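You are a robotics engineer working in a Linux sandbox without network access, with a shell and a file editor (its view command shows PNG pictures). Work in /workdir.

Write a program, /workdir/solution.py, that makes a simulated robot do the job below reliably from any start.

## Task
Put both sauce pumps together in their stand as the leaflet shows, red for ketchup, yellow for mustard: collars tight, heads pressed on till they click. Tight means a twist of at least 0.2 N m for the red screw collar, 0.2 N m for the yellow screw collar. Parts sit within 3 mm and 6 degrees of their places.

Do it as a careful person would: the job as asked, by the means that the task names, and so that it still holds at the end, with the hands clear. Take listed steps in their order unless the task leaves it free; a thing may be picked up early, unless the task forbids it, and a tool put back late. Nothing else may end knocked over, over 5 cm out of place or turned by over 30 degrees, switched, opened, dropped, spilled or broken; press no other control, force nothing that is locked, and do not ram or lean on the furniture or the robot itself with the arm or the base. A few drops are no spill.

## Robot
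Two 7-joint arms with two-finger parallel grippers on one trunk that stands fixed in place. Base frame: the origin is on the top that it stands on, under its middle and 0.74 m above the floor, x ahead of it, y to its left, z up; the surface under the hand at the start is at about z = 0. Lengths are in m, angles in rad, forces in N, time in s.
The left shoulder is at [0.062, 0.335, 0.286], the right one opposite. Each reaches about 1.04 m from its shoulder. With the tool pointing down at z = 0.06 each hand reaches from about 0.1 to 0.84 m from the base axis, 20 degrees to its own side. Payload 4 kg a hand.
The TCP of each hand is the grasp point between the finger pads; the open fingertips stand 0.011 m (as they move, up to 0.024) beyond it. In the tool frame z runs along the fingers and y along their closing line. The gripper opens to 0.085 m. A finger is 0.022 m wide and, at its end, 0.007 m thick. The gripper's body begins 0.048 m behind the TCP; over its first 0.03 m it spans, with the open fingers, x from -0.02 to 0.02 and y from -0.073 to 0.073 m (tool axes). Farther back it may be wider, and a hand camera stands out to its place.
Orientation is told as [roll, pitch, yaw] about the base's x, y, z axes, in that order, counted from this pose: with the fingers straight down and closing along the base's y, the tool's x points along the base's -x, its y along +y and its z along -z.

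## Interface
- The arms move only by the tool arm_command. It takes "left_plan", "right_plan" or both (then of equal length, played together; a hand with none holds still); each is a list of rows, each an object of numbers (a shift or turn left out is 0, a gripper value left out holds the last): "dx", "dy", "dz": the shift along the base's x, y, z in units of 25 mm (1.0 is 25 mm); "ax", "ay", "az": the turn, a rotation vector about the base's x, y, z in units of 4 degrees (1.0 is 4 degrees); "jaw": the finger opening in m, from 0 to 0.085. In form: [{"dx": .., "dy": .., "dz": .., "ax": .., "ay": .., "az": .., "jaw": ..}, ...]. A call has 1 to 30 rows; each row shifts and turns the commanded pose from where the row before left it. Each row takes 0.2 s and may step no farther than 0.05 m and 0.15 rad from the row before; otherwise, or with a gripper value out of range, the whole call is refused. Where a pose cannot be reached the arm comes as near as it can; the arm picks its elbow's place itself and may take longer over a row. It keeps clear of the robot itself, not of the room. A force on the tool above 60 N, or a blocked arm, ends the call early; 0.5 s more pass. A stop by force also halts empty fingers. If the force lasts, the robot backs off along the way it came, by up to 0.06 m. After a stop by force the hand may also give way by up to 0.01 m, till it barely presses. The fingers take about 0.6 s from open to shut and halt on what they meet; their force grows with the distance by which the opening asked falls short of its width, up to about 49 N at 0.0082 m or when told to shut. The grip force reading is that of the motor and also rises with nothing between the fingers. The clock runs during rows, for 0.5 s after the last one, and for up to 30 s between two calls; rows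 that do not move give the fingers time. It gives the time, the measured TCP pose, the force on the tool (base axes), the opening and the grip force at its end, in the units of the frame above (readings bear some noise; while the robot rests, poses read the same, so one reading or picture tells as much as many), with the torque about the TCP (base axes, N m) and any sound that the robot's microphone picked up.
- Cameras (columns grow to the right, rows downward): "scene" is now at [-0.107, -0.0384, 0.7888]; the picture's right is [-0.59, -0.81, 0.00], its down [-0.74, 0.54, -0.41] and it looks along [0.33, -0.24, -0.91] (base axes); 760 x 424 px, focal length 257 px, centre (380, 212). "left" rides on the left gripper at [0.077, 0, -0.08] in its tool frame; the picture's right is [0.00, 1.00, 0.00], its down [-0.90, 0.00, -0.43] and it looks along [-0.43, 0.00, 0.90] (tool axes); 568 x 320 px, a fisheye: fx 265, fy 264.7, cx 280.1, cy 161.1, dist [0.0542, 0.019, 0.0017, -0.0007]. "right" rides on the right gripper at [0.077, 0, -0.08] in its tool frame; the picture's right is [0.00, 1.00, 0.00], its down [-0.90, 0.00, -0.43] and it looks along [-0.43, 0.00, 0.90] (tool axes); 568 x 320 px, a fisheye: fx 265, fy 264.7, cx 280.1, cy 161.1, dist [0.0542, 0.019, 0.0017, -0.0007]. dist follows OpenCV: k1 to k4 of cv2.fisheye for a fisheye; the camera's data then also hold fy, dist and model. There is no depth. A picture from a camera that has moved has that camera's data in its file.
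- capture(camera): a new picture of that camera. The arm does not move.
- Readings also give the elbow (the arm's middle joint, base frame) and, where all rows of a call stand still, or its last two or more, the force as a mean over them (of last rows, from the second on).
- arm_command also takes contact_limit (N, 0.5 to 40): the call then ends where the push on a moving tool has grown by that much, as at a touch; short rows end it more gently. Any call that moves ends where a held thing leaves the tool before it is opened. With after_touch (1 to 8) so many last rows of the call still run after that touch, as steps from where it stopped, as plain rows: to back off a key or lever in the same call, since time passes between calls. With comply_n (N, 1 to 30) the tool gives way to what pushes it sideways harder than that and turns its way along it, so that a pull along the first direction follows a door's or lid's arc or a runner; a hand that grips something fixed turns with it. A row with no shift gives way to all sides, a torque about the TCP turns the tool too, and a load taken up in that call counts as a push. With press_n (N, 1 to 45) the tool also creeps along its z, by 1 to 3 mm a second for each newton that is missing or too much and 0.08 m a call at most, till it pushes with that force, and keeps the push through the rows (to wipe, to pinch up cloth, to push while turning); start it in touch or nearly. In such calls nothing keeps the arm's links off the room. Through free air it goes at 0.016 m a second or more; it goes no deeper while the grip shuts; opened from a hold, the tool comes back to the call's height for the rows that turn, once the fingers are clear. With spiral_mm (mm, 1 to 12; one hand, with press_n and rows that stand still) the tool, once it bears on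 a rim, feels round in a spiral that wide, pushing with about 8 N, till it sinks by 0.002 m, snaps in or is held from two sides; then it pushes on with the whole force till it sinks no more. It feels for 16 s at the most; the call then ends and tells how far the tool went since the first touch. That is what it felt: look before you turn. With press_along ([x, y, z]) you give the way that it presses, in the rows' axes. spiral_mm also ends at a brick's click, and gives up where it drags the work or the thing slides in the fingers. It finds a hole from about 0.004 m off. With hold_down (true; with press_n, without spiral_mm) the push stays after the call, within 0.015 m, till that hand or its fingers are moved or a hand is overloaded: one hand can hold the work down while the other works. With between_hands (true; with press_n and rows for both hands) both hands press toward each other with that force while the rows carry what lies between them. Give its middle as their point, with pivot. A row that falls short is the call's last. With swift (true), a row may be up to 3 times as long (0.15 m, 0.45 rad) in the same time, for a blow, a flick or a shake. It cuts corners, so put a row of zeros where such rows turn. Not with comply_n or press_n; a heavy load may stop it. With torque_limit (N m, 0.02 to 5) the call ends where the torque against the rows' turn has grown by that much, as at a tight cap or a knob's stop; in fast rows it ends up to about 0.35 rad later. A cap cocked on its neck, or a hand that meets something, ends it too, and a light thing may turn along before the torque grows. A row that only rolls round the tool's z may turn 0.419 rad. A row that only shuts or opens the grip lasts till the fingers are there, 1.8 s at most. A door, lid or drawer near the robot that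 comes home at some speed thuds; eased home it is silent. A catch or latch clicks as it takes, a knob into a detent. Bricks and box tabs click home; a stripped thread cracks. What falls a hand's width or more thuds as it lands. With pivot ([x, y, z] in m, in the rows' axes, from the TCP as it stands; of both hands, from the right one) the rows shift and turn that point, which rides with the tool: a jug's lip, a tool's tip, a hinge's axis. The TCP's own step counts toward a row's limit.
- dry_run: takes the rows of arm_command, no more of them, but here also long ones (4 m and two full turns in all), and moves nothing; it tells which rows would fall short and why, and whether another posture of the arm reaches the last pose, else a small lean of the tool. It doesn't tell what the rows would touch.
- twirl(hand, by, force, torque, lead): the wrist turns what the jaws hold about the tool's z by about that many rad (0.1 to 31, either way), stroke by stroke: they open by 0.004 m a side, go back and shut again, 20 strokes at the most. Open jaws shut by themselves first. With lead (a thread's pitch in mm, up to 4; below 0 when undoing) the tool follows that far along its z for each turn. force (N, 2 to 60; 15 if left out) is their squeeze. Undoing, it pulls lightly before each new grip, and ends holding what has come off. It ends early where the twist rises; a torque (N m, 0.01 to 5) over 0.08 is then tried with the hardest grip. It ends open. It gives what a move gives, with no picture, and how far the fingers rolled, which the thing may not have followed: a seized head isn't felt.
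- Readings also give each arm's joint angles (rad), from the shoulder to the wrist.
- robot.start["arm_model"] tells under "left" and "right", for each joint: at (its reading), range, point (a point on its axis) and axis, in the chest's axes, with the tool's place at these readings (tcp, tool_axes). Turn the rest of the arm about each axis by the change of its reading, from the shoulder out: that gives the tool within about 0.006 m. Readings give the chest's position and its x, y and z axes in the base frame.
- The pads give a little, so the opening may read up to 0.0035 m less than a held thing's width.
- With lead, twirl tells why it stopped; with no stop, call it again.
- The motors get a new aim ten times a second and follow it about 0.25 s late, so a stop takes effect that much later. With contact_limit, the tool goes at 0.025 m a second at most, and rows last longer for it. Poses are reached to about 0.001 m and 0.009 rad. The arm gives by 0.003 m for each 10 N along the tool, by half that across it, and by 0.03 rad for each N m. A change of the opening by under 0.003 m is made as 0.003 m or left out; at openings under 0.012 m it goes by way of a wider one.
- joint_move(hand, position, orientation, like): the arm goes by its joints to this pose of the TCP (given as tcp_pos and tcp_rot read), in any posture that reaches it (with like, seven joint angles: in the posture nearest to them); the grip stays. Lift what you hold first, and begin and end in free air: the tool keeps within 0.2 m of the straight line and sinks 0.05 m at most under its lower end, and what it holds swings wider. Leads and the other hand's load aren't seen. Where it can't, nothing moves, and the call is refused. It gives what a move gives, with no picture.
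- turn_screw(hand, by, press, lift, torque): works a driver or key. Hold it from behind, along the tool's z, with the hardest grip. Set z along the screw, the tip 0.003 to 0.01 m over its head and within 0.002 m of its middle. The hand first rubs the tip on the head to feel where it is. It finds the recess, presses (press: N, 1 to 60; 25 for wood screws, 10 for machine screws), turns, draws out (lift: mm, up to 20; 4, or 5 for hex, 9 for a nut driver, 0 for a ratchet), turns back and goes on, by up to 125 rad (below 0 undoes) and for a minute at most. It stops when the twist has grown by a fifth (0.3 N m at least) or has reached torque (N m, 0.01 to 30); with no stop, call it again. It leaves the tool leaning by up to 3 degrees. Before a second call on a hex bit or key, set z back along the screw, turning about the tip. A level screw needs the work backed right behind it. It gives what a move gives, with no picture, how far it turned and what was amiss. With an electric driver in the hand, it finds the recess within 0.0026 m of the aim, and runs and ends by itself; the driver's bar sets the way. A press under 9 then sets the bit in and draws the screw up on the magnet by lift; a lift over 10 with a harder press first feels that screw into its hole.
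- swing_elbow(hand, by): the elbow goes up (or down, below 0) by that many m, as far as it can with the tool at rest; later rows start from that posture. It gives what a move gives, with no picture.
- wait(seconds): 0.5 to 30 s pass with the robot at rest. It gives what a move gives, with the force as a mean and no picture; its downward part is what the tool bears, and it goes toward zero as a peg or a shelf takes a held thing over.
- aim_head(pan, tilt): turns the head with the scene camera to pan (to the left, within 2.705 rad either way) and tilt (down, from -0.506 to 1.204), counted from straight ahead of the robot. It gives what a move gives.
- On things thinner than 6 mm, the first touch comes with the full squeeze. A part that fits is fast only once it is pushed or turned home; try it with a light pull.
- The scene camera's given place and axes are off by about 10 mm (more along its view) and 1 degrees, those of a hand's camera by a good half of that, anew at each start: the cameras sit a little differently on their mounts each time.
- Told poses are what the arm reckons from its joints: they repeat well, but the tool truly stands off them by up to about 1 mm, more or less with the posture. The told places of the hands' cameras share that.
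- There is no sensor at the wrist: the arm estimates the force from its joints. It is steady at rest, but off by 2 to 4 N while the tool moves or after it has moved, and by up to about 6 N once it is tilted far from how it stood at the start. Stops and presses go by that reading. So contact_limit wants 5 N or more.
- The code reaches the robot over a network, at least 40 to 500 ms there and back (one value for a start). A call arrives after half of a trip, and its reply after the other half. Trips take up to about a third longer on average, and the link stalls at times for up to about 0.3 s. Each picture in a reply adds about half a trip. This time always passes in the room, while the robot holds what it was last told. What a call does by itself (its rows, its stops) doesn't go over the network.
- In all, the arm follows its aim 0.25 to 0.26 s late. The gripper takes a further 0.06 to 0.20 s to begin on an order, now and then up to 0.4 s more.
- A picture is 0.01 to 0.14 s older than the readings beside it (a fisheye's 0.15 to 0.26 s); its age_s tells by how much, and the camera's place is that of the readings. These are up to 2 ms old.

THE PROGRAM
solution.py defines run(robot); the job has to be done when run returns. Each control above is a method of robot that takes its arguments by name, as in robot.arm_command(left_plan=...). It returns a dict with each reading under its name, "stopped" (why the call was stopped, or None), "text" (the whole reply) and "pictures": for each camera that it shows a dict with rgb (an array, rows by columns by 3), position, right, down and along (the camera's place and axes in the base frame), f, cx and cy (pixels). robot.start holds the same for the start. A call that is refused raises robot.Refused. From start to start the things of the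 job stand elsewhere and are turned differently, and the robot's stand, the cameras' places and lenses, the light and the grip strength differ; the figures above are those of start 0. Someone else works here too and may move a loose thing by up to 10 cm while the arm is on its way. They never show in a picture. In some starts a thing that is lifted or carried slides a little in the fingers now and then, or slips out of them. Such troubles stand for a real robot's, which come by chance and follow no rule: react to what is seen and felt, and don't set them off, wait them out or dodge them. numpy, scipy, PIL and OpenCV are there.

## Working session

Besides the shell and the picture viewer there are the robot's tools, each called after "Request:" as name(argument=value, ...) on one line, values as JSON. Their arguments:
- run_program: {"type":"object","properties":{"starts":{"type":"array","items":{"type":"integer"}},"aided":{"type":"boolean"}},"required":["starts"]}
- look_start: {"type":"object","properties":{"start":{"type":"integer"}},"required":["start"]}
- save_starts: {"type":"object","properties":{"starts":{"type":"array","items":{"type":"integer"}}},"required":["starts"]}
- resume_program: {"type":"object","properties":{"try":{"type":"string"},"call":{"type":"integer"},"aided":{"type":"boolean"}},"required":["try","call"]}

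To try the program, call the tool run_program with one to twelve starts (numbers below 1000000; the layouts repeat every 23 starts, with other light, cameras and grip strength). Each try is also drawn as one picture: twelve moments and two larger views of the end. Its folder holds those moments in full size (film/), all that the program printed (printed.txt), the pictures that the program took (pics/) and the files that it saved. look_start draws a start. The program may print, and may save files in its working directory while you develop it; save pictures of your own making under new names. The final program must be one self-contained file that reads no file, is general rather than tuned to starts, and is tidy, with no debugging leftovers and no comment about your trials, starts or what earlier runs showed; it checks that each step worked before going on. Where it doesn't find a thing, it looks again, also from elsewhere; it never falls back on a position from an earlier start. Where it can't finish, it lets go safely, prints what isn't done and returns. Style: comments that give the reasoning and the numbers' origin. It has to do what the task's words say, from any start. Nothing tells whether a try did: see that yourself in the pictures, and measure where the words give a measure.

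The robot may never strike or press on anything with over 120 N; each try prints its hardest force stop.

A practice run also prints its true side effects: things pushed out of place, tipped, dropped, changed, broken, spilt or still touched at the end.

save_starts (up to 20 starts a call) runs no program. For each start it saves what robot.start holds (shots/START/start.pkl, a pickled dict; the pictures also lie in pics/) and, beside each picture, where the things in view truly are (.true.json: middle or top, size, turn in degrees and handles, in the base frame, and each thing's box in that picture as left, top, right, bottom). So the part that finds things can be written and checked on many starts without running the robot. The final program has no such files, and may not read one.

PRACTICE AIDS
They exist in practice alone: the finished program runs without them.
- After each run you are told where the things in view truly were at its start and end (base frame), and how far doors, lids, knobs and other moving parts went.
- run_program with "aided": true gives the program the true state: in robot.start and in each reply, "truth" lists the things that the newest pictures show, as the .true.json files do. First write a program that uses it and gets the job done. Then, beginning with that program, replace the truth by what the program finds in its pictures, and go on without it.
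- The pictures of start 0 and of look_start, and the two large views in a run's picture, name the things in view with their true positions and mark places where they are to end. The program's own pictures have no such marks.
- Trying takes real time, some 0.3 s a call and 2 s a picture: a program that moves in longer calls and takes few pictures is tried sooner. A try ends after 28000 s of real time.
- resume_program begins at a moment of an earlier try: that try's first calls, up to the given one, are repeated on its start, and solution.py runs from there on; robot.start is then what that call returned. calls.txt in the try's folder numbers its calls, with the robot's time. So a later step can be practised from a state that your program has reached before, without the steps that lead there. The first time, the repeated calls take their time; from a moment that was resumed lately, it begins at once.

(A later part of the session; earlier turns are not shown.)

```bash
cd /workdir && cat src/70_counter.py src/65_plan.py
```

```text
# ---------------------------------------------------------------- keeping track of what is on the counter

REACH = np.array([(-0.1, -0.8), (1.2, 0.8)])  # the corners of what the two arms can reach
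TRAVEL_HEIGHT = 0.125  # over the tallest loose part: a barrel that stands on a board
MOUNT_SPREAD = np.r_[5 * MM, 5 * MM, 10 * MM, [0.6 * DEG] * 3]  # how far a hand camera sits off its told pose
FOUND, FAINT = 0.3, 0.15  # the share of its edges that bears a thing out, and the share that is worth a closer look
# The survey's pictures, from 0.43 m up: (heading from the shoulder toward the other arm, distance, slant).
SWEEP = ((-24, 0.72, 15), (3, 0.8, 20), (27, 0.82, 20), (50, 0.68, 15), (70, 0.42, 12),
         (40, 0.36, 3), (5, 0.36, 3), (-35, 0.36, 3))
# Large things are looked for first, so that their edges aren't taken for small ones.
SEARCH_ORDER = (("leaflet",), ("stand", "board", "jar", "lid"), ("head", "barrel"), ("collar", "plunger"),
                ("spring", "ball"))


class Counter:
    """Finds the things. Each is either in cell.things, in a hand, or in `lost` with its last pose as a hint."""

    def __init__(self, cell):
        self.cell, self.sweeps = cell, 0
        self.lost = [Thing(LEAFLET), Thing(STAND)]
        for sauce in SAUCES:
            self.lost += [Thing(BOARDS[0], None, "blue"), Thing(JAR), Thing(BARREL), Thing(BALL),
                          Thing(SPRING, None, "wire"), *(Thing(kind, None, sauce) for kind in (LID, PLUNGER, COLLAR, HEAD))]
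        self.hinted = []  # the lost things that have not yet been looked for round their hints
        self.mirages = []  # (kind, point) where a closer look showed nothing
        self.footprints = []  # points on which things have been seen to stand
        self.touched = set()  # what the fingers have closed on, or tried to

    def others(self, *things):
        return [thing for thing in self.cell.things if thing not in things]

    def lose(self, thing):
        self.cell.things = self.others(thing)
        self.lost.append(thing)
        self.hinted.append(thing)

    # ---- taking pictures

    def sweep(self):
        """Pictures of the whole counter from both hands; each sweep from a little elsewhere."""
        views, shift = [], (0, 11, -9, 5)[self.sweeps % 4]
        self.sweeps += 1
        for hand in self.cell.hands:
            hand.other.park()
            for heading, distance, lean in SWEEP:
                heading, lean = -np.sign(hand.arm.shoulder[1]) * (heading + shift) * DEG, (lean + abs(shift)) * DEG
                target = hand.arm.shoulder * [1, 1, 0] + turn(heading * EZ) @ EX * distance
                poses = [camera_pose(target, slant(heading, lean), 0.43 / np.cos(lean), roll * DEG) for roll in (0, -20, 20)]
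                with contextlib.suppress(Trouble):  # the pictures overlap, so one may be left out
                    hand.travel(*hand.best_of(poses, [0, 5, 5]))
                    views.append(hand.look())
        return views

    def look_round(self, hand, point, count, distance=0.26, slants=(35, 20), seen=(), subject=()):
        """Pictures of a point from directions well apart, till there are `count` with those already seen."""
        hand.other.park()
        views, hiding = list(seen), [thing for thing in self.others(*subject) if thing.distance(point) > 0.005]
        directions = [(slant(heading * DEG, lean * DEG), 2 * k)
                      for k, lean in enumerate(slants) for heading in range(0, 360, 30)]
        directions = [(direction, cost) for direction, cost in directions
                      if not any(thing.crossed(point, point - distance * direction) > 0 for thing in [MAST, *hiding])]
        while len(views) < count:
            options = []
            for direction, cost in directions:
                nearest = min((np.arccos(direction @ unit(point - view.pose.p) - 1e-9) for view in views), default=1)
                if nearest > 0.5 * slants[0] * DEG:
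                    poses = [camera_pose(point, direction, distance, roll * DEG) for roll in range(0, 360, 60)]
                    options += [(pose, cost + 4 * pose.axis[2] - 12 * min(nearest, 0.75)) for pose in poses]
            try:
                hand.travel(*hand.best_of([pose for pose, _ in options], [cost for _, cost in options]))
            except Trouble:
                break
            views.append(hand.look())
        return views

    # ---- finding

    def calibrate(self, views):
        """A first correction of both hand cameras, from the things that their colours give away."""
        cameras = [hand.camera for hand in self.cell.hands]
        for camera in cameras:
            balance(camera, views)
        for view in views:
            view.develop()
        leaflet = Chart(views, *REACH, [MAST], 0.006).guesses(Thing(LEAFLET), Pose(), 1)
        chart = Chart(views, *REACH, [MAST, *leaflet], 0.006)
        marks = chart.guesses(Thing(Kind("plate", BOARDS[0].solids[:1], 2), None, "blue"), Pose(), 2)
        marks += [guess for sauce in SAUCES for guess in chart.guesses(Thing(LID, None, sauce), Pose(), 1)]
        self.refine(marks, spread(10, 0.1, 0.1, 8), views, leaflet, (12, 8, 6, 4, 3, 2), MOUNT_SPREAD)

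    def refine(self, things, slack, views, others, reaches, mount_slack):
        fit([([thing], slack) for thing in things], views, others, reaches,
            {hand.camera: mount_slack for hand in self.cell.hands})
        for view in views:
            view.develop()

    def gather(self, views, low, high, follow_up=True):
        """Look for the lost things in these views of a patch of the counter. Faint signs of them become hints."""
        for names in SEARCH_ORDER:
            wanted = [thing for thing in self.lost if thing.kind.name in names]
            chart = wanted and Chart(views, low, high, [MAST, *self.cell.things])
            for name in sorted({str(thing) for thing in wanted}, key=lambda name: (names.index(name.split()[-1]), name)):
                alike, known = [thing for thing in wanted if str(thing) == name], [MAST, *self.cell.things]
                # A steel ball mirrors the board, so it hardly shows; but it is kept on the board's tee.
                likely = tees(known) if name == "ball" and not set(alike) <= self.touched else ()
                found = [(share, seen) for share, seen in identify(chart, alike[0], known, len(alike) + 1, likely)
                         if not any(kind is seen.kind and np.linalg.norm(seen.middle - point) < 0.015 and share < 0.5
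                                    for kind, point in self.mirages)]
                for share, seen in found[:len(alike)]:
                    thing = min(alike, key=lambda thing: np.linalg.norm(thing.middle - seen.middle))
                    alike.remove(thing)
                    if share >= FOUND:
                        thing.kind, thing.pose = seen.kind, seen.pose
                        self.lost.remove(thing)
                        self.cell.things.append(thing)
                        self.footprints.append(thing.skin[thing.skin[:, 2] < 0.02])
                    elif share >= FAINT and follow_up:
                        thing.pose = seen.pose
                        self.hinted.append(thing)

    def survey(self):
        """Find all things, and with them how the cameras truly sit. Returns the stand."""
        for hand in self.cell.hands:
            hand.glide(hand.aim.shifted(max(BLIND_HEIGHT + 0.05 - hand.pose.p[2], 0) * EZ))
        views = self.sweep()
        self.calibrate(views)
        self.gather(views, *REACH)
        if any(thing.kind.radius > 0.05 for thing in self.lost):  # only with these known can the hands go lower
            self.gather(self.sweep(), *REACH)
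        stand = next((thing for thing in self.cell.things if thing.kind is STAND), None)
        if stand is None:
            raise Trouble("the stand was not found")
        self.cell.floor = TRAVEL_HEIGHT
        # Near pictures with the tool turned all ways tell a camera's shift from its tilt.
        for hand in self.cell.hands[::-1]:
            views += self.look_round(hand, stand.middle, 4, 0.27, subject=[stand])
        flat = [thing for thing in self.cell.things if thing.kind in (STAND, *BOARDS, JAR, LID) and thing.pose.tilt < DEG]
        self.refine(flat, spread(3, 0.1, 0.1, 2), views, self.others(*flat), (4, 3, 2, 1.5, 1.5), MOUNT_SPREAD / 2)
        for thing in self.others(*flat):
            if thing.kind is not LEAFLET:
                thing.pose = measure(thing, views, self.others(thing), (3, 2, 1.5))[0].pose
        self.search_nearby()
        return stand

    def search_nearby(self):
        """Look round the places where things were lost; someone moves a thing by 0.1 m at most."""
        while self.hinted:
            thing = self.hinted.pop()
            if thing in self.lost:
                point = thing.middle * [1, 1, 0] + 0.02 * EZ
                hand = min(self.cell.hands, key=lambda hand: np.linalg.norm(hand.arm.shoulder - point) + 0.15 * hand.parked)
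                views = self.look_round(hand, point, 4, 0.33, (25, 38, 10))
                self.gather(views, point - 0.21, point + 0.21, follow_up=False)
                if thing in self.lost:
                    self.mirages.append((thing.kind, thing.middle))

    def search_everywhere(self):
        self.gather(self.sweep(), *REACH)
        self.search_nearby()

    # ---- checking

    def review(self, thing, views):
        """Refit a loose thing to new pictures. Returns False if they speak against its being there."""
        fitted, share, n = measure(thing, views, self.others(thing))
        if share >= FOUND and n >= 12:
            thing.pose = fitted.pose
        return share >= FOUND or n < 12

    def strays(self, things, view):
        """Those of the things that a picture should show clearly, and doesn't."""
        scores = [(thing, *support(thing, [view], self.others(thing))) for thing in things]
        return [thing for thing, share, n in scores if n >= 30 and share < 0.2 and not self.review(thing, [view])]

    def free_spots(self, part, near):
        """Clear places on the counter, the nearest first. Between things there is sure to be counter."""
        things = self.others(part)
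        points = np.mgrid[0.1:0.9:0.02, -0.6:0.6:0.02, 0:1].reshape(3, -1).T
        points = points[Delaunay(np.vstack(self.footprints)[:, :2]).find_simplex(points[:, :2]) >= 0]
        room = np.min([thing.distance(points + z * EZ) for thing in [MAST, *things] for z in (0.005, 0.05, 0.1)], 0)
        room -= np.linalg.norm(part.kind.skin[:, :2], axis=1).max()
        stretch = np.min([np.abs(np.linalg.norm((points - hand.arm.shoulder)[:, :2], axis=1) - 0.48)
                          for hand in self.cell.hands], 0)
        cost = np.linalg.norm(points - near, axis=1) + 4 * (stretch - 0.15).clip(0) - 6 * room.clip(None, 0.055)
        spots = []
        for point in points[np.argsort(cost)][room[np.argsort(cost)] > 0.005]:
            if len(spots) < 4 and all(np.linalg.norm(point - other) > 0.07 for other in [part.middle * [1, 1, 0], *spots]):
                spots.append(point)
        return spots


# ---------------------------------------------------------------- grips, places, and the choice among them

FINGER_ROOM = 0.0014  # the least room round a finger; the ball's tee leaves little more
TAKING = ((0.020, 0), (0.009, 4))  # how much wider than a part the fingers come down, and what that costs
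LETTING_GO = 0.009
BLOCKER_COST = 100  # costs are about seconds, and clearing a thing away takes a minute and has its risks


class Grip:
    """The tool's pose in a part's frame, and the width between the pads."""

    def __init__(self, tool, width, cost=0.0):
        self.tool, self.width, self.cost = tool, width, cost


def side_grips(kind, width, band, heights, headings=(0,), spots=(0,), cost=0):
    """The ways to close the pads on the band of a part between two heights; in mm and degrees.

    The tool leans about its closing line; `heights` are those of the pads' lowest corner, `spots` lie along y.
    """
    line, part = np.outer(np.arange(band[0] + 0.5, band[1]), EZ), Thing(kind)
    for lean, (k, height), beyond in itertools.product(range(-90, 91, 15), enumerate(heights), (7, 4, 0, -3)):
        tips = Pose((-np.sign(lean) * beyond, 0, height + 11 * abs(np.sin(lean * DEG))), turn(lean * DEG * EY) @ TOOL_DOWN)
        across, _, behind = tips.local(line).T
        touch = ((np.abs(across) < 9) & (behind < -2) & (behind > -35)).sum()  # a pad is 22 by 37 mm
        if touch < min(len(line), 3) or beyond and not lean:
            continue
        price = cost + 1.5 * k + 0.12 * abs(lean) + 0.0018 * lean ** 2 + 0.05 * abs(beyond)
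        price += 6 * max(1 - touch / min(len(line), 12), 0)
        tcp = Pose(tips.p * MM - fingertip(width * MM) * tips.axis, tips.R)
        for heading, spot in itertools.product(headings, spots):
            tool = Pose.flat(0, spot * MM, 0, heading * DEG) @ tcp
            if clearance(carried(gripper((width + 6) * MM), tool.p[None], tool.R[None]), [part], -1)[0] > FINGER_ROOM:
                yield Grip(tool, width * MM, price + 0.1 * abs(spot))


@functools.cache
def grips(kind):
    """All grips on a kind of part, the best first. The widths are what the fingers read."""
    ways = {JAR: [(58, (60, 100), (70, 82), (90,), (0, -25, 25)),
                  (2.5, (80, 100), (85,), (0,), (-53.8, 53.8), 12)],  # by an end wall, where the sides are out of reach
            LID: [(35.6, (10, 25), (12,), range(0, 180, 15))],
            BARREL: [(33.5, (110, 113), (104, 98))],
            BALL: [(12, (3, 9), (1, 2))],
            SPRING: [(17.6, (0, 40), (28, 22))],
            PLUNGER: [(10.5, (11, 66), (45, 35, 28))],
            COLLAR: [(44.5, (0, 18), (5, 9)), (18.5, (18, 24), (19.3,), (0,), (0,), 12)],  # or by its boss, in a bay
            HEAD: [(35.5, (25, 30), (12, 18), range(0, 360, 15))]}
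    return sorted((grip for way in ways[kind] for grip in side_grips(kind, *way)), key=lambda grip: grip.cost)


def equivalents(pose, kind):
    """The poses in which a thing of this kind looks the same. A round one that lies has its y level in the first."""
    n, first = (kind.symmetry, 0) if kind.symmetry else (18, np.arctan2(pose.R[2, 1], pose.R[2, 0]))
    poses = [pose @ Pose(R=turn((first + 2 * np.pi * k / n) * EZ)) for k in range(n)]
    if kind is SPRING and pose.tilt > 45 * DEG:  # its ends are alike
        poses += [pose @ Pose(kind.height * EZ, TOOL_DOWN) for pose in poses]
    return poses


class Place:
    """Where a part goes: upright, `depth` below a point of its host, the mouth. In mm and degrees.

    The part may be let go up to `drop` above its place, by a tool that leans by up to `lean`.
    """

    def __init__(self, host, mouth, depth, drop=0, lean=90, yaw=None):
        self.host, self.mouth, self.depth = host, np.multiply(mouth, MM), depth * MM
        self.drop, self.lean, self.yaw = drop * MM, lean * DEG, yaw

    @property
    def pose(self):
        yaw = self.host.pose.yaw if self.yaw is None else self.yaw
        return Pose.flat(*self.host.pose(self.mouth) - self.depth * EZ, yaw)

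    def pose_near(self, pose, kind):
        """Of the equivalent poses in this place, the one that is least turned from a given one."""
        twist = (self.pose.inverse() @ pose).yaw
        if kind.symmetry:
            twist = round(twist * kind.symmetry / (2 * np.pi)) * 2 * np.pi / kind.symmetry
        return self.pose @ Pose(R=turn(twist * EZ))


class Visit:
    """A way straight down to a tool pose and up again, to take a part or to leave it."""

    def __init__(self, part, grip, tool, opening, cost, place=None, drop=0.0):
        self.part, self.grip, self.tool, self.opening = part, grip, tool, opening
        self.cost, self.place, self.drop = cost, place, drop
        self.hand = self.top = self.posture = None
        self.blockers, self.seconds = [], 0.0


class Planner:
    """Chooses hand and grip for one part. `loose` things may be cleared out of the way; all others stay."""

    def __init__(self, cell, part, loose, imagined=()):
        self.cell, self.part = cell, part
        self.loose = [thing for thing in loose if thing is not part]
        self.fixed = [thing for thing in [*cell.things, *imagined] if thing is not part and thing not in loose]
        self.robot = {hand: [MAST, hand.other.base, hand.other.bulk(hand.other.parking())] for hand in cell.hands}

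    def _crowding(self, tools, part, grip, opening):
        """For each tool pose, what it costs to have the fingers there, open and shut; infinite if they can't be."""
        p, R = np.array([tool.p for tool in tools]), np.array([tool.R for tool in tools])
        opened, shut = (carried(gripper(gap), p, R) for gap in (opening, grip.width))
        both = np.hstack([opened, shut])
        fixed = np.minimum(clearance(both, self.fixed, 0, 0.01), clearance(opened, [part], 0, 0.01))
        loose = clearance(both, self.loose, -1, 0.012)
        beside = clearance(both, [thing for thing in self.fixed if thing.kind in (STAND, LEAFLET)], -1, 0.008)
        cost = 600 * (0.012 - loose.clip(0)) + 600 * (0.008 - beside) + BLOCKER_COST * (loose < 0.003)
        return np.where(fixed > FINGER_ROOM, cost, np.inf)

    def _usable(self, pose, grip, lean):
        tools = [turned @ grip.tool for turned in equivalents(pose, self.part.kind)]
        return [tool for tool in tools if -tool.axis[2] > np.cos(lean + 5 * DEG)
                and any(hand.arm.spans(tool) for hand in self.cell.hands)]

    def takings(self, grip):
        """The ways to take the part with a grip, as far as the gripper alone decides."""
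        tools, visits = self._usable(self.part.pose, grip, 75 * DEG), []
        for margin, price in TAKING if tools else ():
            opening = min(grip.width + margin, OPEN)
            visits += [Visit(self.part, grip, tool, opening, cost + price + 20 * (1 + tool.axis[2]))
                       for tool, cost in zip(tools, self._crowding(tools, self.part, grip, opening)) if cost < np.inf]
        return visits

    def leavings(self, grip, places):
        """Likewise to leave it, from the least height at which the fingers have room."""
        visits, opening = [], grip.width + LETTING_GO
        for place in places:
            tools, part = self._usable(place.pose, grip, place.lean), self.part.at(place.pose)
            for drop in np.arange(0, place.drop + MM / 2, MM) if tools else ():
                raised = [tool.shifted(drop * EZ) for tool in tools]
                if place.drop and self._crowding(raised[:1], part, grip, opening)[0] == np.inf:
                    continue
                visits += [Visit(part, grip, tool, opening, cost, place, drop)
                           for tool, cost in zip(raised, self._crowding(raised, part, grip, opening)) if cost < np.inf]
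                break
        return visits

    def _complete(self, hand, visit, posture):
        """The visit with the arm's way up from this posture, and what stands in that way; None if there is none."""
        grip, tool = visit.grip, visit.tool
        load = self.part.at(grip.tool.inverse()).balls
        fingers = np.vstack([gripper(visit.opening), gripper(grip.width)])
        rises = np.arange(0, 0.3, 0.01)
        p, R = tool.p + np.outer(rises, EZ), np.tile(tool.R, (len(rises), 1, 1))
        everything = carried(np.vstack([gripper(OPEN), fingers, load]), p, R)
        free = clearance(everything, self.fixed + self.loose, self.cell.floor, 0.03) > TRAVEL_ROOM + 0.002
        free &= clearance(carried(fingers, p, R), [visit.part], 0, 0.03) > TRAVEL_ROOM
        free &= rises > (visit.place.depth - visit.drop + 0.025 if visit.place else 0)
        n = free.argmax() + 1
        path = hand.arm.follow(posture, [Pose(p[n - 1], tool.R)]) if free.any() else None
        to_robot = -1 if path is None else hand.room(path, fingers, self.robot[hand], -1).min()
        if to_robot < 0.008:
            return None
        column = carried(fingers, p[:n], R[:n])
        if min(clearance(column, self.fixed).min(), clearance(column[:, :len(fingers) // 2], [visit.part]).min()) < FINGER_ROOM:
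            return None
        links = hand.arm.link_balls(path)[:, 3:]
        if clearance(links, self.fixed).min() < 0.01:
            return None
        swept = np.hstack([column, carried(load, p[:n], R[:n])])[0 if visit.place else 1:]
        done = copy.copy(visit)
        done.hand, done.top, done.posture = hand, Pose(p[n - 1], tool.R), path[-1]
        done.blockers = [thing for thing in self.loose if min(clearance(links, [thing], -1).min() - 0.007,
                                                              clearance(column, [thing], -1).min(),
                                                              clearance(swept, [thing], -1).min() + 0.002) < 0.003]
        done.cost = visit.cost % BLOCKER_COST + BLOCKER_COST * len(done.blockers) + 300 * max(0.04 - to_robot, 0)
        return done

    def best_visit(self, hand, visits, near, limit=np.inf):
        """The visit that is best for a hand that comes from the posture `near`."""
        visits = sorted((visit for visit in visits if visit.cost < limit and hand.arm.spans(visit.tool)),
                        key=lambda visit: visit.cost)[:36]
        found = hand.arm.postures([visit.tool for visit in visits], near, 8)
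        options = [(visit.cost + seconds, seconds, visit, q) for visit, some in zip(visits, found) for seconds, q in some]
        best = None
        for total, seconds, visit, q in sorted(options, key=lambda option: option[0])[:25]:
            if best and total >= best.cost + best.seconds:
                break
            done = self._complete(hand, visit, q)
            if done and (not best or done.cost + seconds < best.cost + best.seconds):
                best, done.seconds = done, seconds
        return best

    def can_take(self):
        return any(self.best_visit(hand, takings, hand.joints)
                   for grip in grips(self.part.kind) for takings in [self.takings(grip)] for hand in self.cell.hands)

    def transfer(self, places):
        """The best pair of visits that takes the part to one of the places; None if there is none."""
        options = [(grip.cost + min(visit.cost for visit in takings), grip, takings)
                   for grip in grips(self.part.kind)
                   if any(-grip.tool.axis[2] > np.cos(place.lean + DEG) for place in places)
                   for takings in [self.takings(grip)] if takings]
        best, best_total, limit = None, np.inf, np.inf
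        for cost, grip, takings in sorted(options, key=lambda option: option[0]):
            if cost > limit:
                break
            leavings = self.leavings(grip, places)
            if cost + min((visit.cost for visit in leavings), default=np.inf) >= limit:
                continue
            for hand in self.cell.hands:
                take = self.best_visit(hand, takings, hand.joints, limit - grip.cost)
                leave = take and self.best_visit(hand, leavings, take.posture, limit - grip.cost - take.cost)
                if leave:
                    cost = grip.cost + take.cost + leave.cost
                    total = cost + 0.5 * (take.seconds + leave.seconds + 8 * (not hand.other.parked))
                    if total < best_total:
                        best, best_total, limit = (take, leave), total, min(limit, cost + 2)
        return best
```

```bash
cd /workdir && cat src/60_hand.py src/30_things.py src/35_parts.py
```

```text
# ---------------------------------------------------------------- moving

TRAVEL_ROOM = 0.02  # kept round the arm and its load on free moves
BLIND_HEIGHT = 0.28  # the leaflet's easel, the tallest thing on the counter, is 0.265 m high


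class Trouble(Exception):
    """Something didn't go as planned; the caller looks again and tries anew."""


class Cell:
    """The robot and what it knows of its surroundings."""

    def __init__(self, robot):
        self.robot, self.readings, self.heard = robot, robot.start, ""
        self.things = []
        self.floor = BLIND_HEIGHT  # nothing goes lower till the counter has been surveyed
        self.hands = [Hand(self, name) for name in HANDS]

    def call(self, name, **arguments):
        try:
            reply = getattr(self.robot, name)(**arguments)
        except self.robot.Refused as refusal:
            raise Trouble(f"{name} was refused: {refusal}") from None
        if "left_tcp_pos" in reply:
            self.readings = reply
        self.heard += str(reply.get("heard", ""))
        return reply

    def photograph(self, camera):
        self.call("wait", seconds=0.6)  # the arm settles, and a fisheye's picture is up to 0.26 s old
        bulk = []
        for hand in self.hands:
            bulk += [carried(gripper(hand.gap), hand.pose.p[None], hand.pose.R[None])[0],
                     hand.arm.link_balls(hand.joints)[0, :None if hand.camera is not camera else -4],
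                     [[*hand.arm.shoulder[:2], z, 0.048] for z in np.arange(0.04, 0.3, 0.03)]]
        return View(self.call("capture", camera=camera.name)["pictures"][camera.name], camera, np.vstack(bulk))


class Hand:
    """One arm with its gripper and camera."""

    def __init__(self, cell, name):
        self.cell, self.name, self.arm = cell, name, Arm(cell.readings, name)
        self.camera = Camera(name)
        self.aim = self.pose  # rows count from the commanded pose, which is not told
        self.load, self.hold, self.width = None, None, 0.0  # the thing in the fingers, its pose in the tool frame
        self.parked = False
        self.base = Thing(Kind("base", [cylinder(96, 0, 340)]), Pose(self.arm.shoulder * [1, 1, 0]))

    # ---- readings

    def read(self, key):
        return np.array(self.cell.readings[f"{self.name}_{key}"])

    @property
    def pose(self):
        return Pose(self.read("tcp_pos"), Rotation.from_euler("xyz", self.read("tcp_rot")).as_matrix() @ TOOL_DOWN)

    @property
    def joints(self):
        return self.read("joint angles")

    @property
    def gap(self):
        return float(self.read("finger_gap").clip(0, OPEN))

    @property
    def other(self):
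        return self.cell.hands[self.cell.hands[0] is self]

    def look(self):
        return self.cell.photograph(self.camera)

    # ---- room

    def bulk(self, q):
        """The arm in this posture as an obstacle for the other one."""
        p, _, joints, _ = self.arm.forward(q)
        knots = np.vstack([joints[0, [1, 3, 5]], p]) / MM
        return Thing(Kind("arm", [rod(width, a - 30 * unit(b - a), b + 30 * unit(b - a))
                                  for width, a, b in zip((140, 130, 220), knots, knots[1:])]))

    def obstacles(self):
        return [MAST, self.other.base, self.other.bulk(self.other.joints), *self.cell.things]

    def tool_balls(self):
        """The gripper and its load as spheres in the tool frame."""
        return np.vstack([gripper(self.gap), *([self.load.at(self.hold).balls] if self.load else [])])

    def room(self, q, balls, obstacles, floor=None):
        """For each posture the room round the links and round these spheres, which ride with the tool."""
        p, R, joints, _ = self.arm.forward(q)
        links, tool = self.arm.link_balls(q)[:, 3:], carried(balls, p, R)
        floor = self.cell.floor if floor is None else floor
        room = clearance(np.hstack([links[:, 9:], tool]), [self.base, *obstacles], floor)
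        room = np.minimum(room, clearance(links[:, :9], obstacles))
        shoulder, upper_arm = joints[:, 1:2], joints[:, 3:4] - joints[:, 1:2]
        offset = tool[..., :3] - shoulder
        share = ((offset * upper_arm).sum(-1) / (upper_arm ** 2).sum(-1)).clip(0, 1)
        to_upper_arm = np.linalg.norm(offset - share[..., None] * upper_arm, axis=-1) - tool[..., 3] - 0.07
        return np.minimum(room, to_upper_arm.min(1))

    # ---- free moves, by the joints

    def route(self, goal):
        """Postures that lead to the goal along clear straight lines in joint space: direct, or by way of higher ones."""
        start, balls, obstacles = self.joints, self.tool_balls(), self.obstacles()
        ends = np.array([start, goal])
        ends_p, ends_room = self.arm.forward(ends)[0], self.room(ends, balls, obstacles)

        def clear(a, b):
            path = np.linspace(a, b, int(np.abs(b - a).max() / 0.03) + 2)
            # An end that is tight itself asks for less, but the room has to grow away from it.
            away = np.linalg.norm(self.arm.forward(path)[0][:, None] - ends_p, axis=2)
            needed = np.minimum((ends_room - 0.003 + 0.1 * away).min(1), TRAVEL_ROOM)
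            return (self.room(path, balls, obstacles) >= needed).all()

        def shifted(q, by):
            pose = self.arm.pose(q)
            return self.arm.solve(pose.p[None] + by, pose.R[None], q[None], 6)[0][0]

        def detours():
            yield []
            for up in (0.05, 0.1, 0.18, 0.28):
                a, b = shifted(start, up * EZ), shifted(goal, up * EZ)
                yield from ([a], [b], [shifted((start + goal) / 2, up * EZ)], [a, b])
            # Two trees of clear ways grow from the ends till they meet.
            rng, trees = np.random.default_rng(0), ([[start]], [[goal]])
            for k in range(1500):
                mine, theirs = trees[k % 2], trees[1 - k % 2]
                aim = (start + rng.random() * (goal - start) + rng.normal(0, 0.6, 7)).clip(self.arm.low, self.arm.high)
                way = min(mine, key=lambda way: np.linalg.norm(way[-1] - aim))
                q = way[-1] + (aim - way[-1]) * min(1, rng.uniform(0.1, 0.7) / np.abs(aim - way[-1]).max())
                if clear(way[-1], q):
                    mine.append(way + [q])
                    rest = min(theirs, key=lambda way: np.linalg.norm(way[-1] - q))
                    if clear(q, rest[-1]):
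                        yield (way + [q] + rest[::-1])[::-1 if k % 2 else 1][1:-1]

        for vias in detours():
            knots = [start, *vias, goal]
            if all(clear(a, b) for a, b in zip(knots, knots[1:])):
                for k in range(len(knots) - 2, 0, -1):
                    if clear(knots[k - 1], knots[k + 1]):
                        del knots[k]
                return [q for a, b in zip(knots, knots[1:]) for q in self._legs(a, b)]
        raise Trouble(f"no clear way for the {self.name} arm")

    def _legs(self, a, b):
        """Split a line till joint_move has no reason to leave it: it wants 0.2 m of bow and 0.05 m of sag at most."""
        p = self.arm.forward(np.linspace(a, b, 11))[0]
        bow = np.linalg.norm(p - np.linspace(p[0], p[-1], 11), axis=1).max()
        if bow < 0.14 and p[:, 2].min() > p[[0, -1], 2].min() - 0.03:
            return [b]
        return self._legs(a, (a + b) / 2) + self._legs((a + b) / 2, b)

    def travel(self, goal, pose=None):
        """Go to a posture; `pose` is the exact pose that it stands for."""
        legs = self.route(goal)
        self.parked = False
        for q in legs:
            aim = pose if pose is not None and q is legs[-1] else self.arm.pose(q)
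            reply = self.cell.call("joint_move", hand=self.name, position=aim.p.tolist(), like=q.tolist(),
                                   orientation=roll_pitch_yaw(aim.R @ TOOL_DOWN))
            self.aim = self.pose if reply["stopped"] else aim
            if reply["stopped"]:
                raise Trouble(f"the {self.name} arm was stopped: {reply['stopped']}")

    def best_of(self, poses, extra_costs=None):
        """Of these poses the one that is cheapest to reach with room round it, as (posture, pose)."""
        extra_costs = np.zeros(len(poses)) if extra_costs is None else extra_costs
        spanned = [i for i, pose in enumerate(poses) if self.arm.spans(pose)]
        options = [(cost + extra_costs[i], i, q)
                   for i, found in zip(spanned, self.arm.postures([poses[i] for i in spanned], self.joints, 6))
                   for cost, q in found]
        balls, obstacles = self.tool_balls(), self.obstacles()
        for _, i, q in sorted(options, key=lambda option: option[0]):
            if self.room(q[None], balls, obstacles)[0] >= TRAVEL_ROOM:
                return q, poses[i]
        raise Trouble(f"the {self.name} arm reaches none of the poses")

    def parking(self):
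        """A posture high up and turned out to the arm's own side, out of the other arm's way."""
        if self.parked:
            return self.joints
        heading = np.sign(self.arm.shoulder[1]) * 55 * DEG
        spot = self.arm.shoulder + turn(heading * EZ) @ [0.42, 0, 0.16]
        poses = [Pose(spot, turn(heading * EZ) @ turn(-lean * EY) @ turn(yaw * EZ) @ TOOL_DOWN)
                 for lean in (0, 30 * DEG) for yaw in np.arange(8) * 45 * DEG]
        return min((option for found in self.arm.postures(poses, self.joints, 6) for option in found),
                   key=lambda option: option[0])[1]

    def park(self):
        if not self.parked:
            self.travel(self.parking())
            self.parked = True

    # ---- straight moves and the fingers

    def rows(self, rows, **guard):
        reply = self.cell.call("arm_command", **{f"{self.name}_plan": rows}, **guard)
        if self.load and self.dropped():
            raise Trouble(f"the {self.load} slipped out of the fingers")
        return reply

    def dropped(self):
        return self.gap < max(self.width - 0.004, self.width / 2)

    def glide(self, pose, speed=0.1, jaw=None, **guard):
        """A straight move. Returns whether it got to its end; a stop that no guard asked for is trouble."""
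        start = self.aim
        far, angle = start.apart(pose)
        n = min(int(max(far / (0.2 * speed), angle / 0.1)) + 1, 30)  # a row lasts 0.2 s
        step = np.r_[(pose.p - start.p) / 0.025, turn_vector(pose.R @ start.R.T) / (4 * DEG)] / n
        rows = [dict(zip(("dx", "dy", "dz", "ax", "ay", "az"), step.tolist()))] * n
        self.aim = pose
        stopped = self.rows(rows + ([] if jaw is None else [{"jaw": float(jaw)}]), **guard)["stopped"]
        if stopped:  # the command then lies on the line, as far along as the tool got
            self.aim = start.towards(pose, (self.pose.p - start.p) @ (pose.p - start.p) / max(far, MM) ** 2)
            if not guard:
                raise Trouble(f"the {self.name} arm was stopped: {stopped}")
        return not stopped

    def settle(self, pose):
        """Make up for what the arm falls short by: its aims lie on a grid of 1 mm, and its joints stick."""
        self.glide(pose, 0.03)
        for _ in range(2):
            error = pose.p - self.pose.p
            if np.hypot(*error[:2]) > 0.0006:
                self.glide(self.aim.shifted(0.8 * error * [1, 1, 0]))

    def jaw(self, gap):
        if gap == 0 or abs(gap - self.gap) > 0.002:
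            self.rows([{"jaw": float(min(gap, OPEN))}])


def camera_pose(target, direction, distance, roll=0.0):
    """The tool pose whose camera looks at the target along `direction`. At roll 0 it rides on the far side."""
    level = unit(direction * [1, 1, 0])
    down = turn(roll * direction) @ unit(np.cross(direction, np.cross(-level - EZ, direction)))
    return Pose(target - distance * direction, np.transpose([np.cross(down, direction), down, direction])) \
        @ CAMERA.inverse()


def slant(heading, off_vertical):
    """A direction that points down, leaning toward a heading."""
    return turn(heading * EZ) @ [np.sin(off_vertical), 0, -np.cos(off_vertical)]


# ---------------------------------------------------------------- the things of the job

class Kind:
    """A shape. `symmetry` is how often it repeats in a turn about its z (0: it is round).

    `lying` lists the turns (rotation vectors in degrees) to its other stable poses; `marks` are coloured patches.
    """

    def __init__(self, name, solids, symmetry=1, lying=(), marks=()):
        self.name, self.solids, self.symmetry, self.marks = name, solids, symmetry, marks
        self.skin = np.vstack([solid.skin(max(0.006, (solid.a + solid.b) / 8)) for solid in solids])
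        self.core = np.array([solid.at((solid.z0 + solid.z1) / 2 * EZ) for solid in solids])
        self.middle = (self.skin.min(0) + self.skin.max(0)) / 2
        self.radius = np.linalg.norm(self.skin - self.middle, axis=1).max() + 0.005
        self.height = self.skin[:, 2].max()
        self.rests = [Pose(-(R @ self.middle) * [1, 1, 0] - (self.skin @ R[2]).min() * EZ, R)
                      for R in turn(np.array([(0, 0, 0), *lying]) * DEG)]


class Thing:
    def __init__(self, kind, pose=None, colour=None):
        self.kind, self.pose, self.colour = kind, pose or Pose(), colour

    def __str__(self):
        return f"{self.colour} {self.kind.name}" if self.colour in SAUCES else self.kind.name

    def at(self, pose):
        return Thing(self.kind, pose, self.colour)

    @property
    def middle(self):
        return self.pose(self.kind.middle)

    @property
    def marks(self):
        return [mark.at(self.pose @ mark.pose) for mark in self.kind.marks]

    @property
    def skin(self):
        return self.pose(self.kind.skin)

    @property
    def balls(self):
        return np.insert(self.skin, 3, 0.0, axis=1)

    def distance(self, points):
        q = self.pose.local(points)
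        return np.min([solid.distance(q) for solid in self.kind.solids], 0)

    def crossed(self, points, eye):
        q, eye = self.pose.local(points), self.pose.local(eye)
        return sum(solid.crossed(q, eye) for solid in self.kind.solids)


def clearance(balls, things, floor=0.0, enough=0.06):
    """For each set of spheres (..., sphere, 4) the room to the counter and to the things, up to `enough`."""
    centres, radii = balls[..., :3], balls[..., 3]
    room = np.minimum(centres[..., 2] - radii - floor, enough)
    low, high = centres.reshape(-1, 3).min(0), centres.reshape(-1, 3).max(0)
    for thing in things:
        middle, reach = thing.middle, thing.kind.radius + enough
        if np.linalg.norm(middle - middle.clip(low, high)) < reach + radii.max():
            near = ((centres - middle) ** 2).sum(-1) < (reach + radii) ** 2
            room[near] = np.minimum(room[near], thing.distance(centres[near]) - radii[near])
    return room.min(-1)


def carried(balls, p, R):
    """Spheres given in a moving frame, for each of its positions p and axes R."""
    centres = balls[:, :3] @ R.transpose(0, 2, 1) + p[:, None]
    return np.dstack([centres, np.tile(balls[:, 3], (len(p), 1))])


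SAUCES = ("red", "yellow")

# The mast of the head camera stands at the origin and leans back.
MAST = Thing(Kind("mast", [cylinder(125, 0, 120), box(260, 80, 0, 900, x=-80)]))


def patch(colour, x, width, low, high, frame):
    """A coloured rectangle on the -y face of this frame; in mm."""
    return Thing(Kind("patch", [box(width, high - low, 0, 0.1, x=x, y=(low + high) / 2, rims="t")]),
                 frame @ Pose(R=turn(90 * DEG * EX)), colour)


# The shapes, in mm, as measured in close pictures. A part's frame has its foot at the origin and z up.
# The stand's x runs along the row of bays; its labels face -y, the red one on the bay at -x.
BAY_X = {"red": -52, "yellow": 52}
STAND = Kind("stand", [box(228, 138, 0, 6, rims="t"),
                       *(box(66, 118, 6, 60.3, x=x, hole=box(60.4, 112.4, 6, 60.3, rims="t")) for x in BAY_X.values()),
                       *(cylinder(10, 8.4, 8.6, x=x, y=y, rims="b") for x in (-103, 103) for y in (-58, 58))],
             marks=[patch(colour, x, 60, 13, 51, Pose((0, -0.0595, 0))) for colour, x in BAY_X.items()])
JAR = Kind("jar", [box(58, 110, 0, 100, 6, hole=box(53, 105, 2, 100, 4, rims="t"))], 2)
LID = Kind("lid", [box(52, 104, 0, 6, 4, rims=""), box(58, 110, 6, 10, 5, hole=cylinder(28, 6, 10, rims=""), rims="t"),
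                   cylinder(34, 10, 25, hole=cylinder(28, 10, 25, rims="t"), rims="ts")], 2)
BARREL = Kind("barrel", [cylinder(10, 0, 46, rims="s"), cylinder(18, 44, 51, rims=""),
                         cylinder(26, 51, 110, hole=cylinder(20, 66, 110, rims=""), rims="s"),
                         cylinder(34, 110, 113, hole=cylinder(20, 110, 113, rims="t"), rims="t")], 0, [(86, 0, 0)])
BALL = Kind("ball", [cylinder(12, 0, 12, rims="o")], 0)
SPRING = Kind("spring", [cylinder(18, 0, 40)], 0, [(90, 0, 0)])
PLUNGER = Kind("plunger", [cylinder(19, 1, 11), cylinder(10, 0, 66, rims="ts")], 0, [(94, 0, 0)])
COLLAR = Kind("collar", [cylinder(45, 0, 18), cylinder(19, 18, 24, hole=cylinder(11.4, 18, 24, rims="t"), rims="t")], 0)
HEAD = Kind("head", [cylinder(26, 0, 25, rims="bs"), cylinder(35, 25, 30, rims="t"),
                     rod(7, (0, -13, 19), (0, -69, 19)), rod(7, (0, -69, 19), (0, -76, 6))])
PUMP = Kind("pump", [box(58, 110, 0, 104), cylinder(45, 104, 170)])  # the room that one takes before its head is on
# The two drying boards are mirror images: a socket for the barrel, one for the plunger, a peg, and the ball's tee.
BOARDS = [Kind("board", [box(160, 110, 0, 10, rims="t"),
                         box(28, 28, 10, 40, x=50 * side, y=25, hole=cylinder(10.4, 10, 40, rims="t")),
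                         box(32, 32, 10, 22, x=-5 * side, y=25, hole=cylinder(20, 10, 22, rims="t")),
                         cylinder(11, 10, 25, x=-55 * side, y=25),
                         cylinder(10, 10, 22, x=50 * side, y=-30, rims="")]) for side in (1, -1)]
TEE, SOCKET = (50, -30, 21), (50, 25, 40)  # where the ball's foot rests, and the mouth of the barrel's socket
SHEET = box(420, 4, 0, 303)
SHEET.at = Pose((0, -0.0945, 0.002), turn(-30 * DEG * EX))
LEAFLET = Kind("leaflet", [SHEET, box(420, 193, 0, 4, rims=""), box(340, 100, 4, 140, y=40, rims="")],
               marks=[patch(colour, x, 29, 18, 71, SHEET.at @ Pose((0, -0.0025, 0)))
                      for colour, x in (("red", 101), ("yellow", 149.5))])  # the two lids in its view from above


def on_boards(spot, things):
    """The boards among the things, each with this spot of it."""
    return [(thing, np.multiply(spot, (1 if thing.kind is BOARDS[0] else -1, 1, 1)))
            for thing in things if thing.kind in BOARDS]
```

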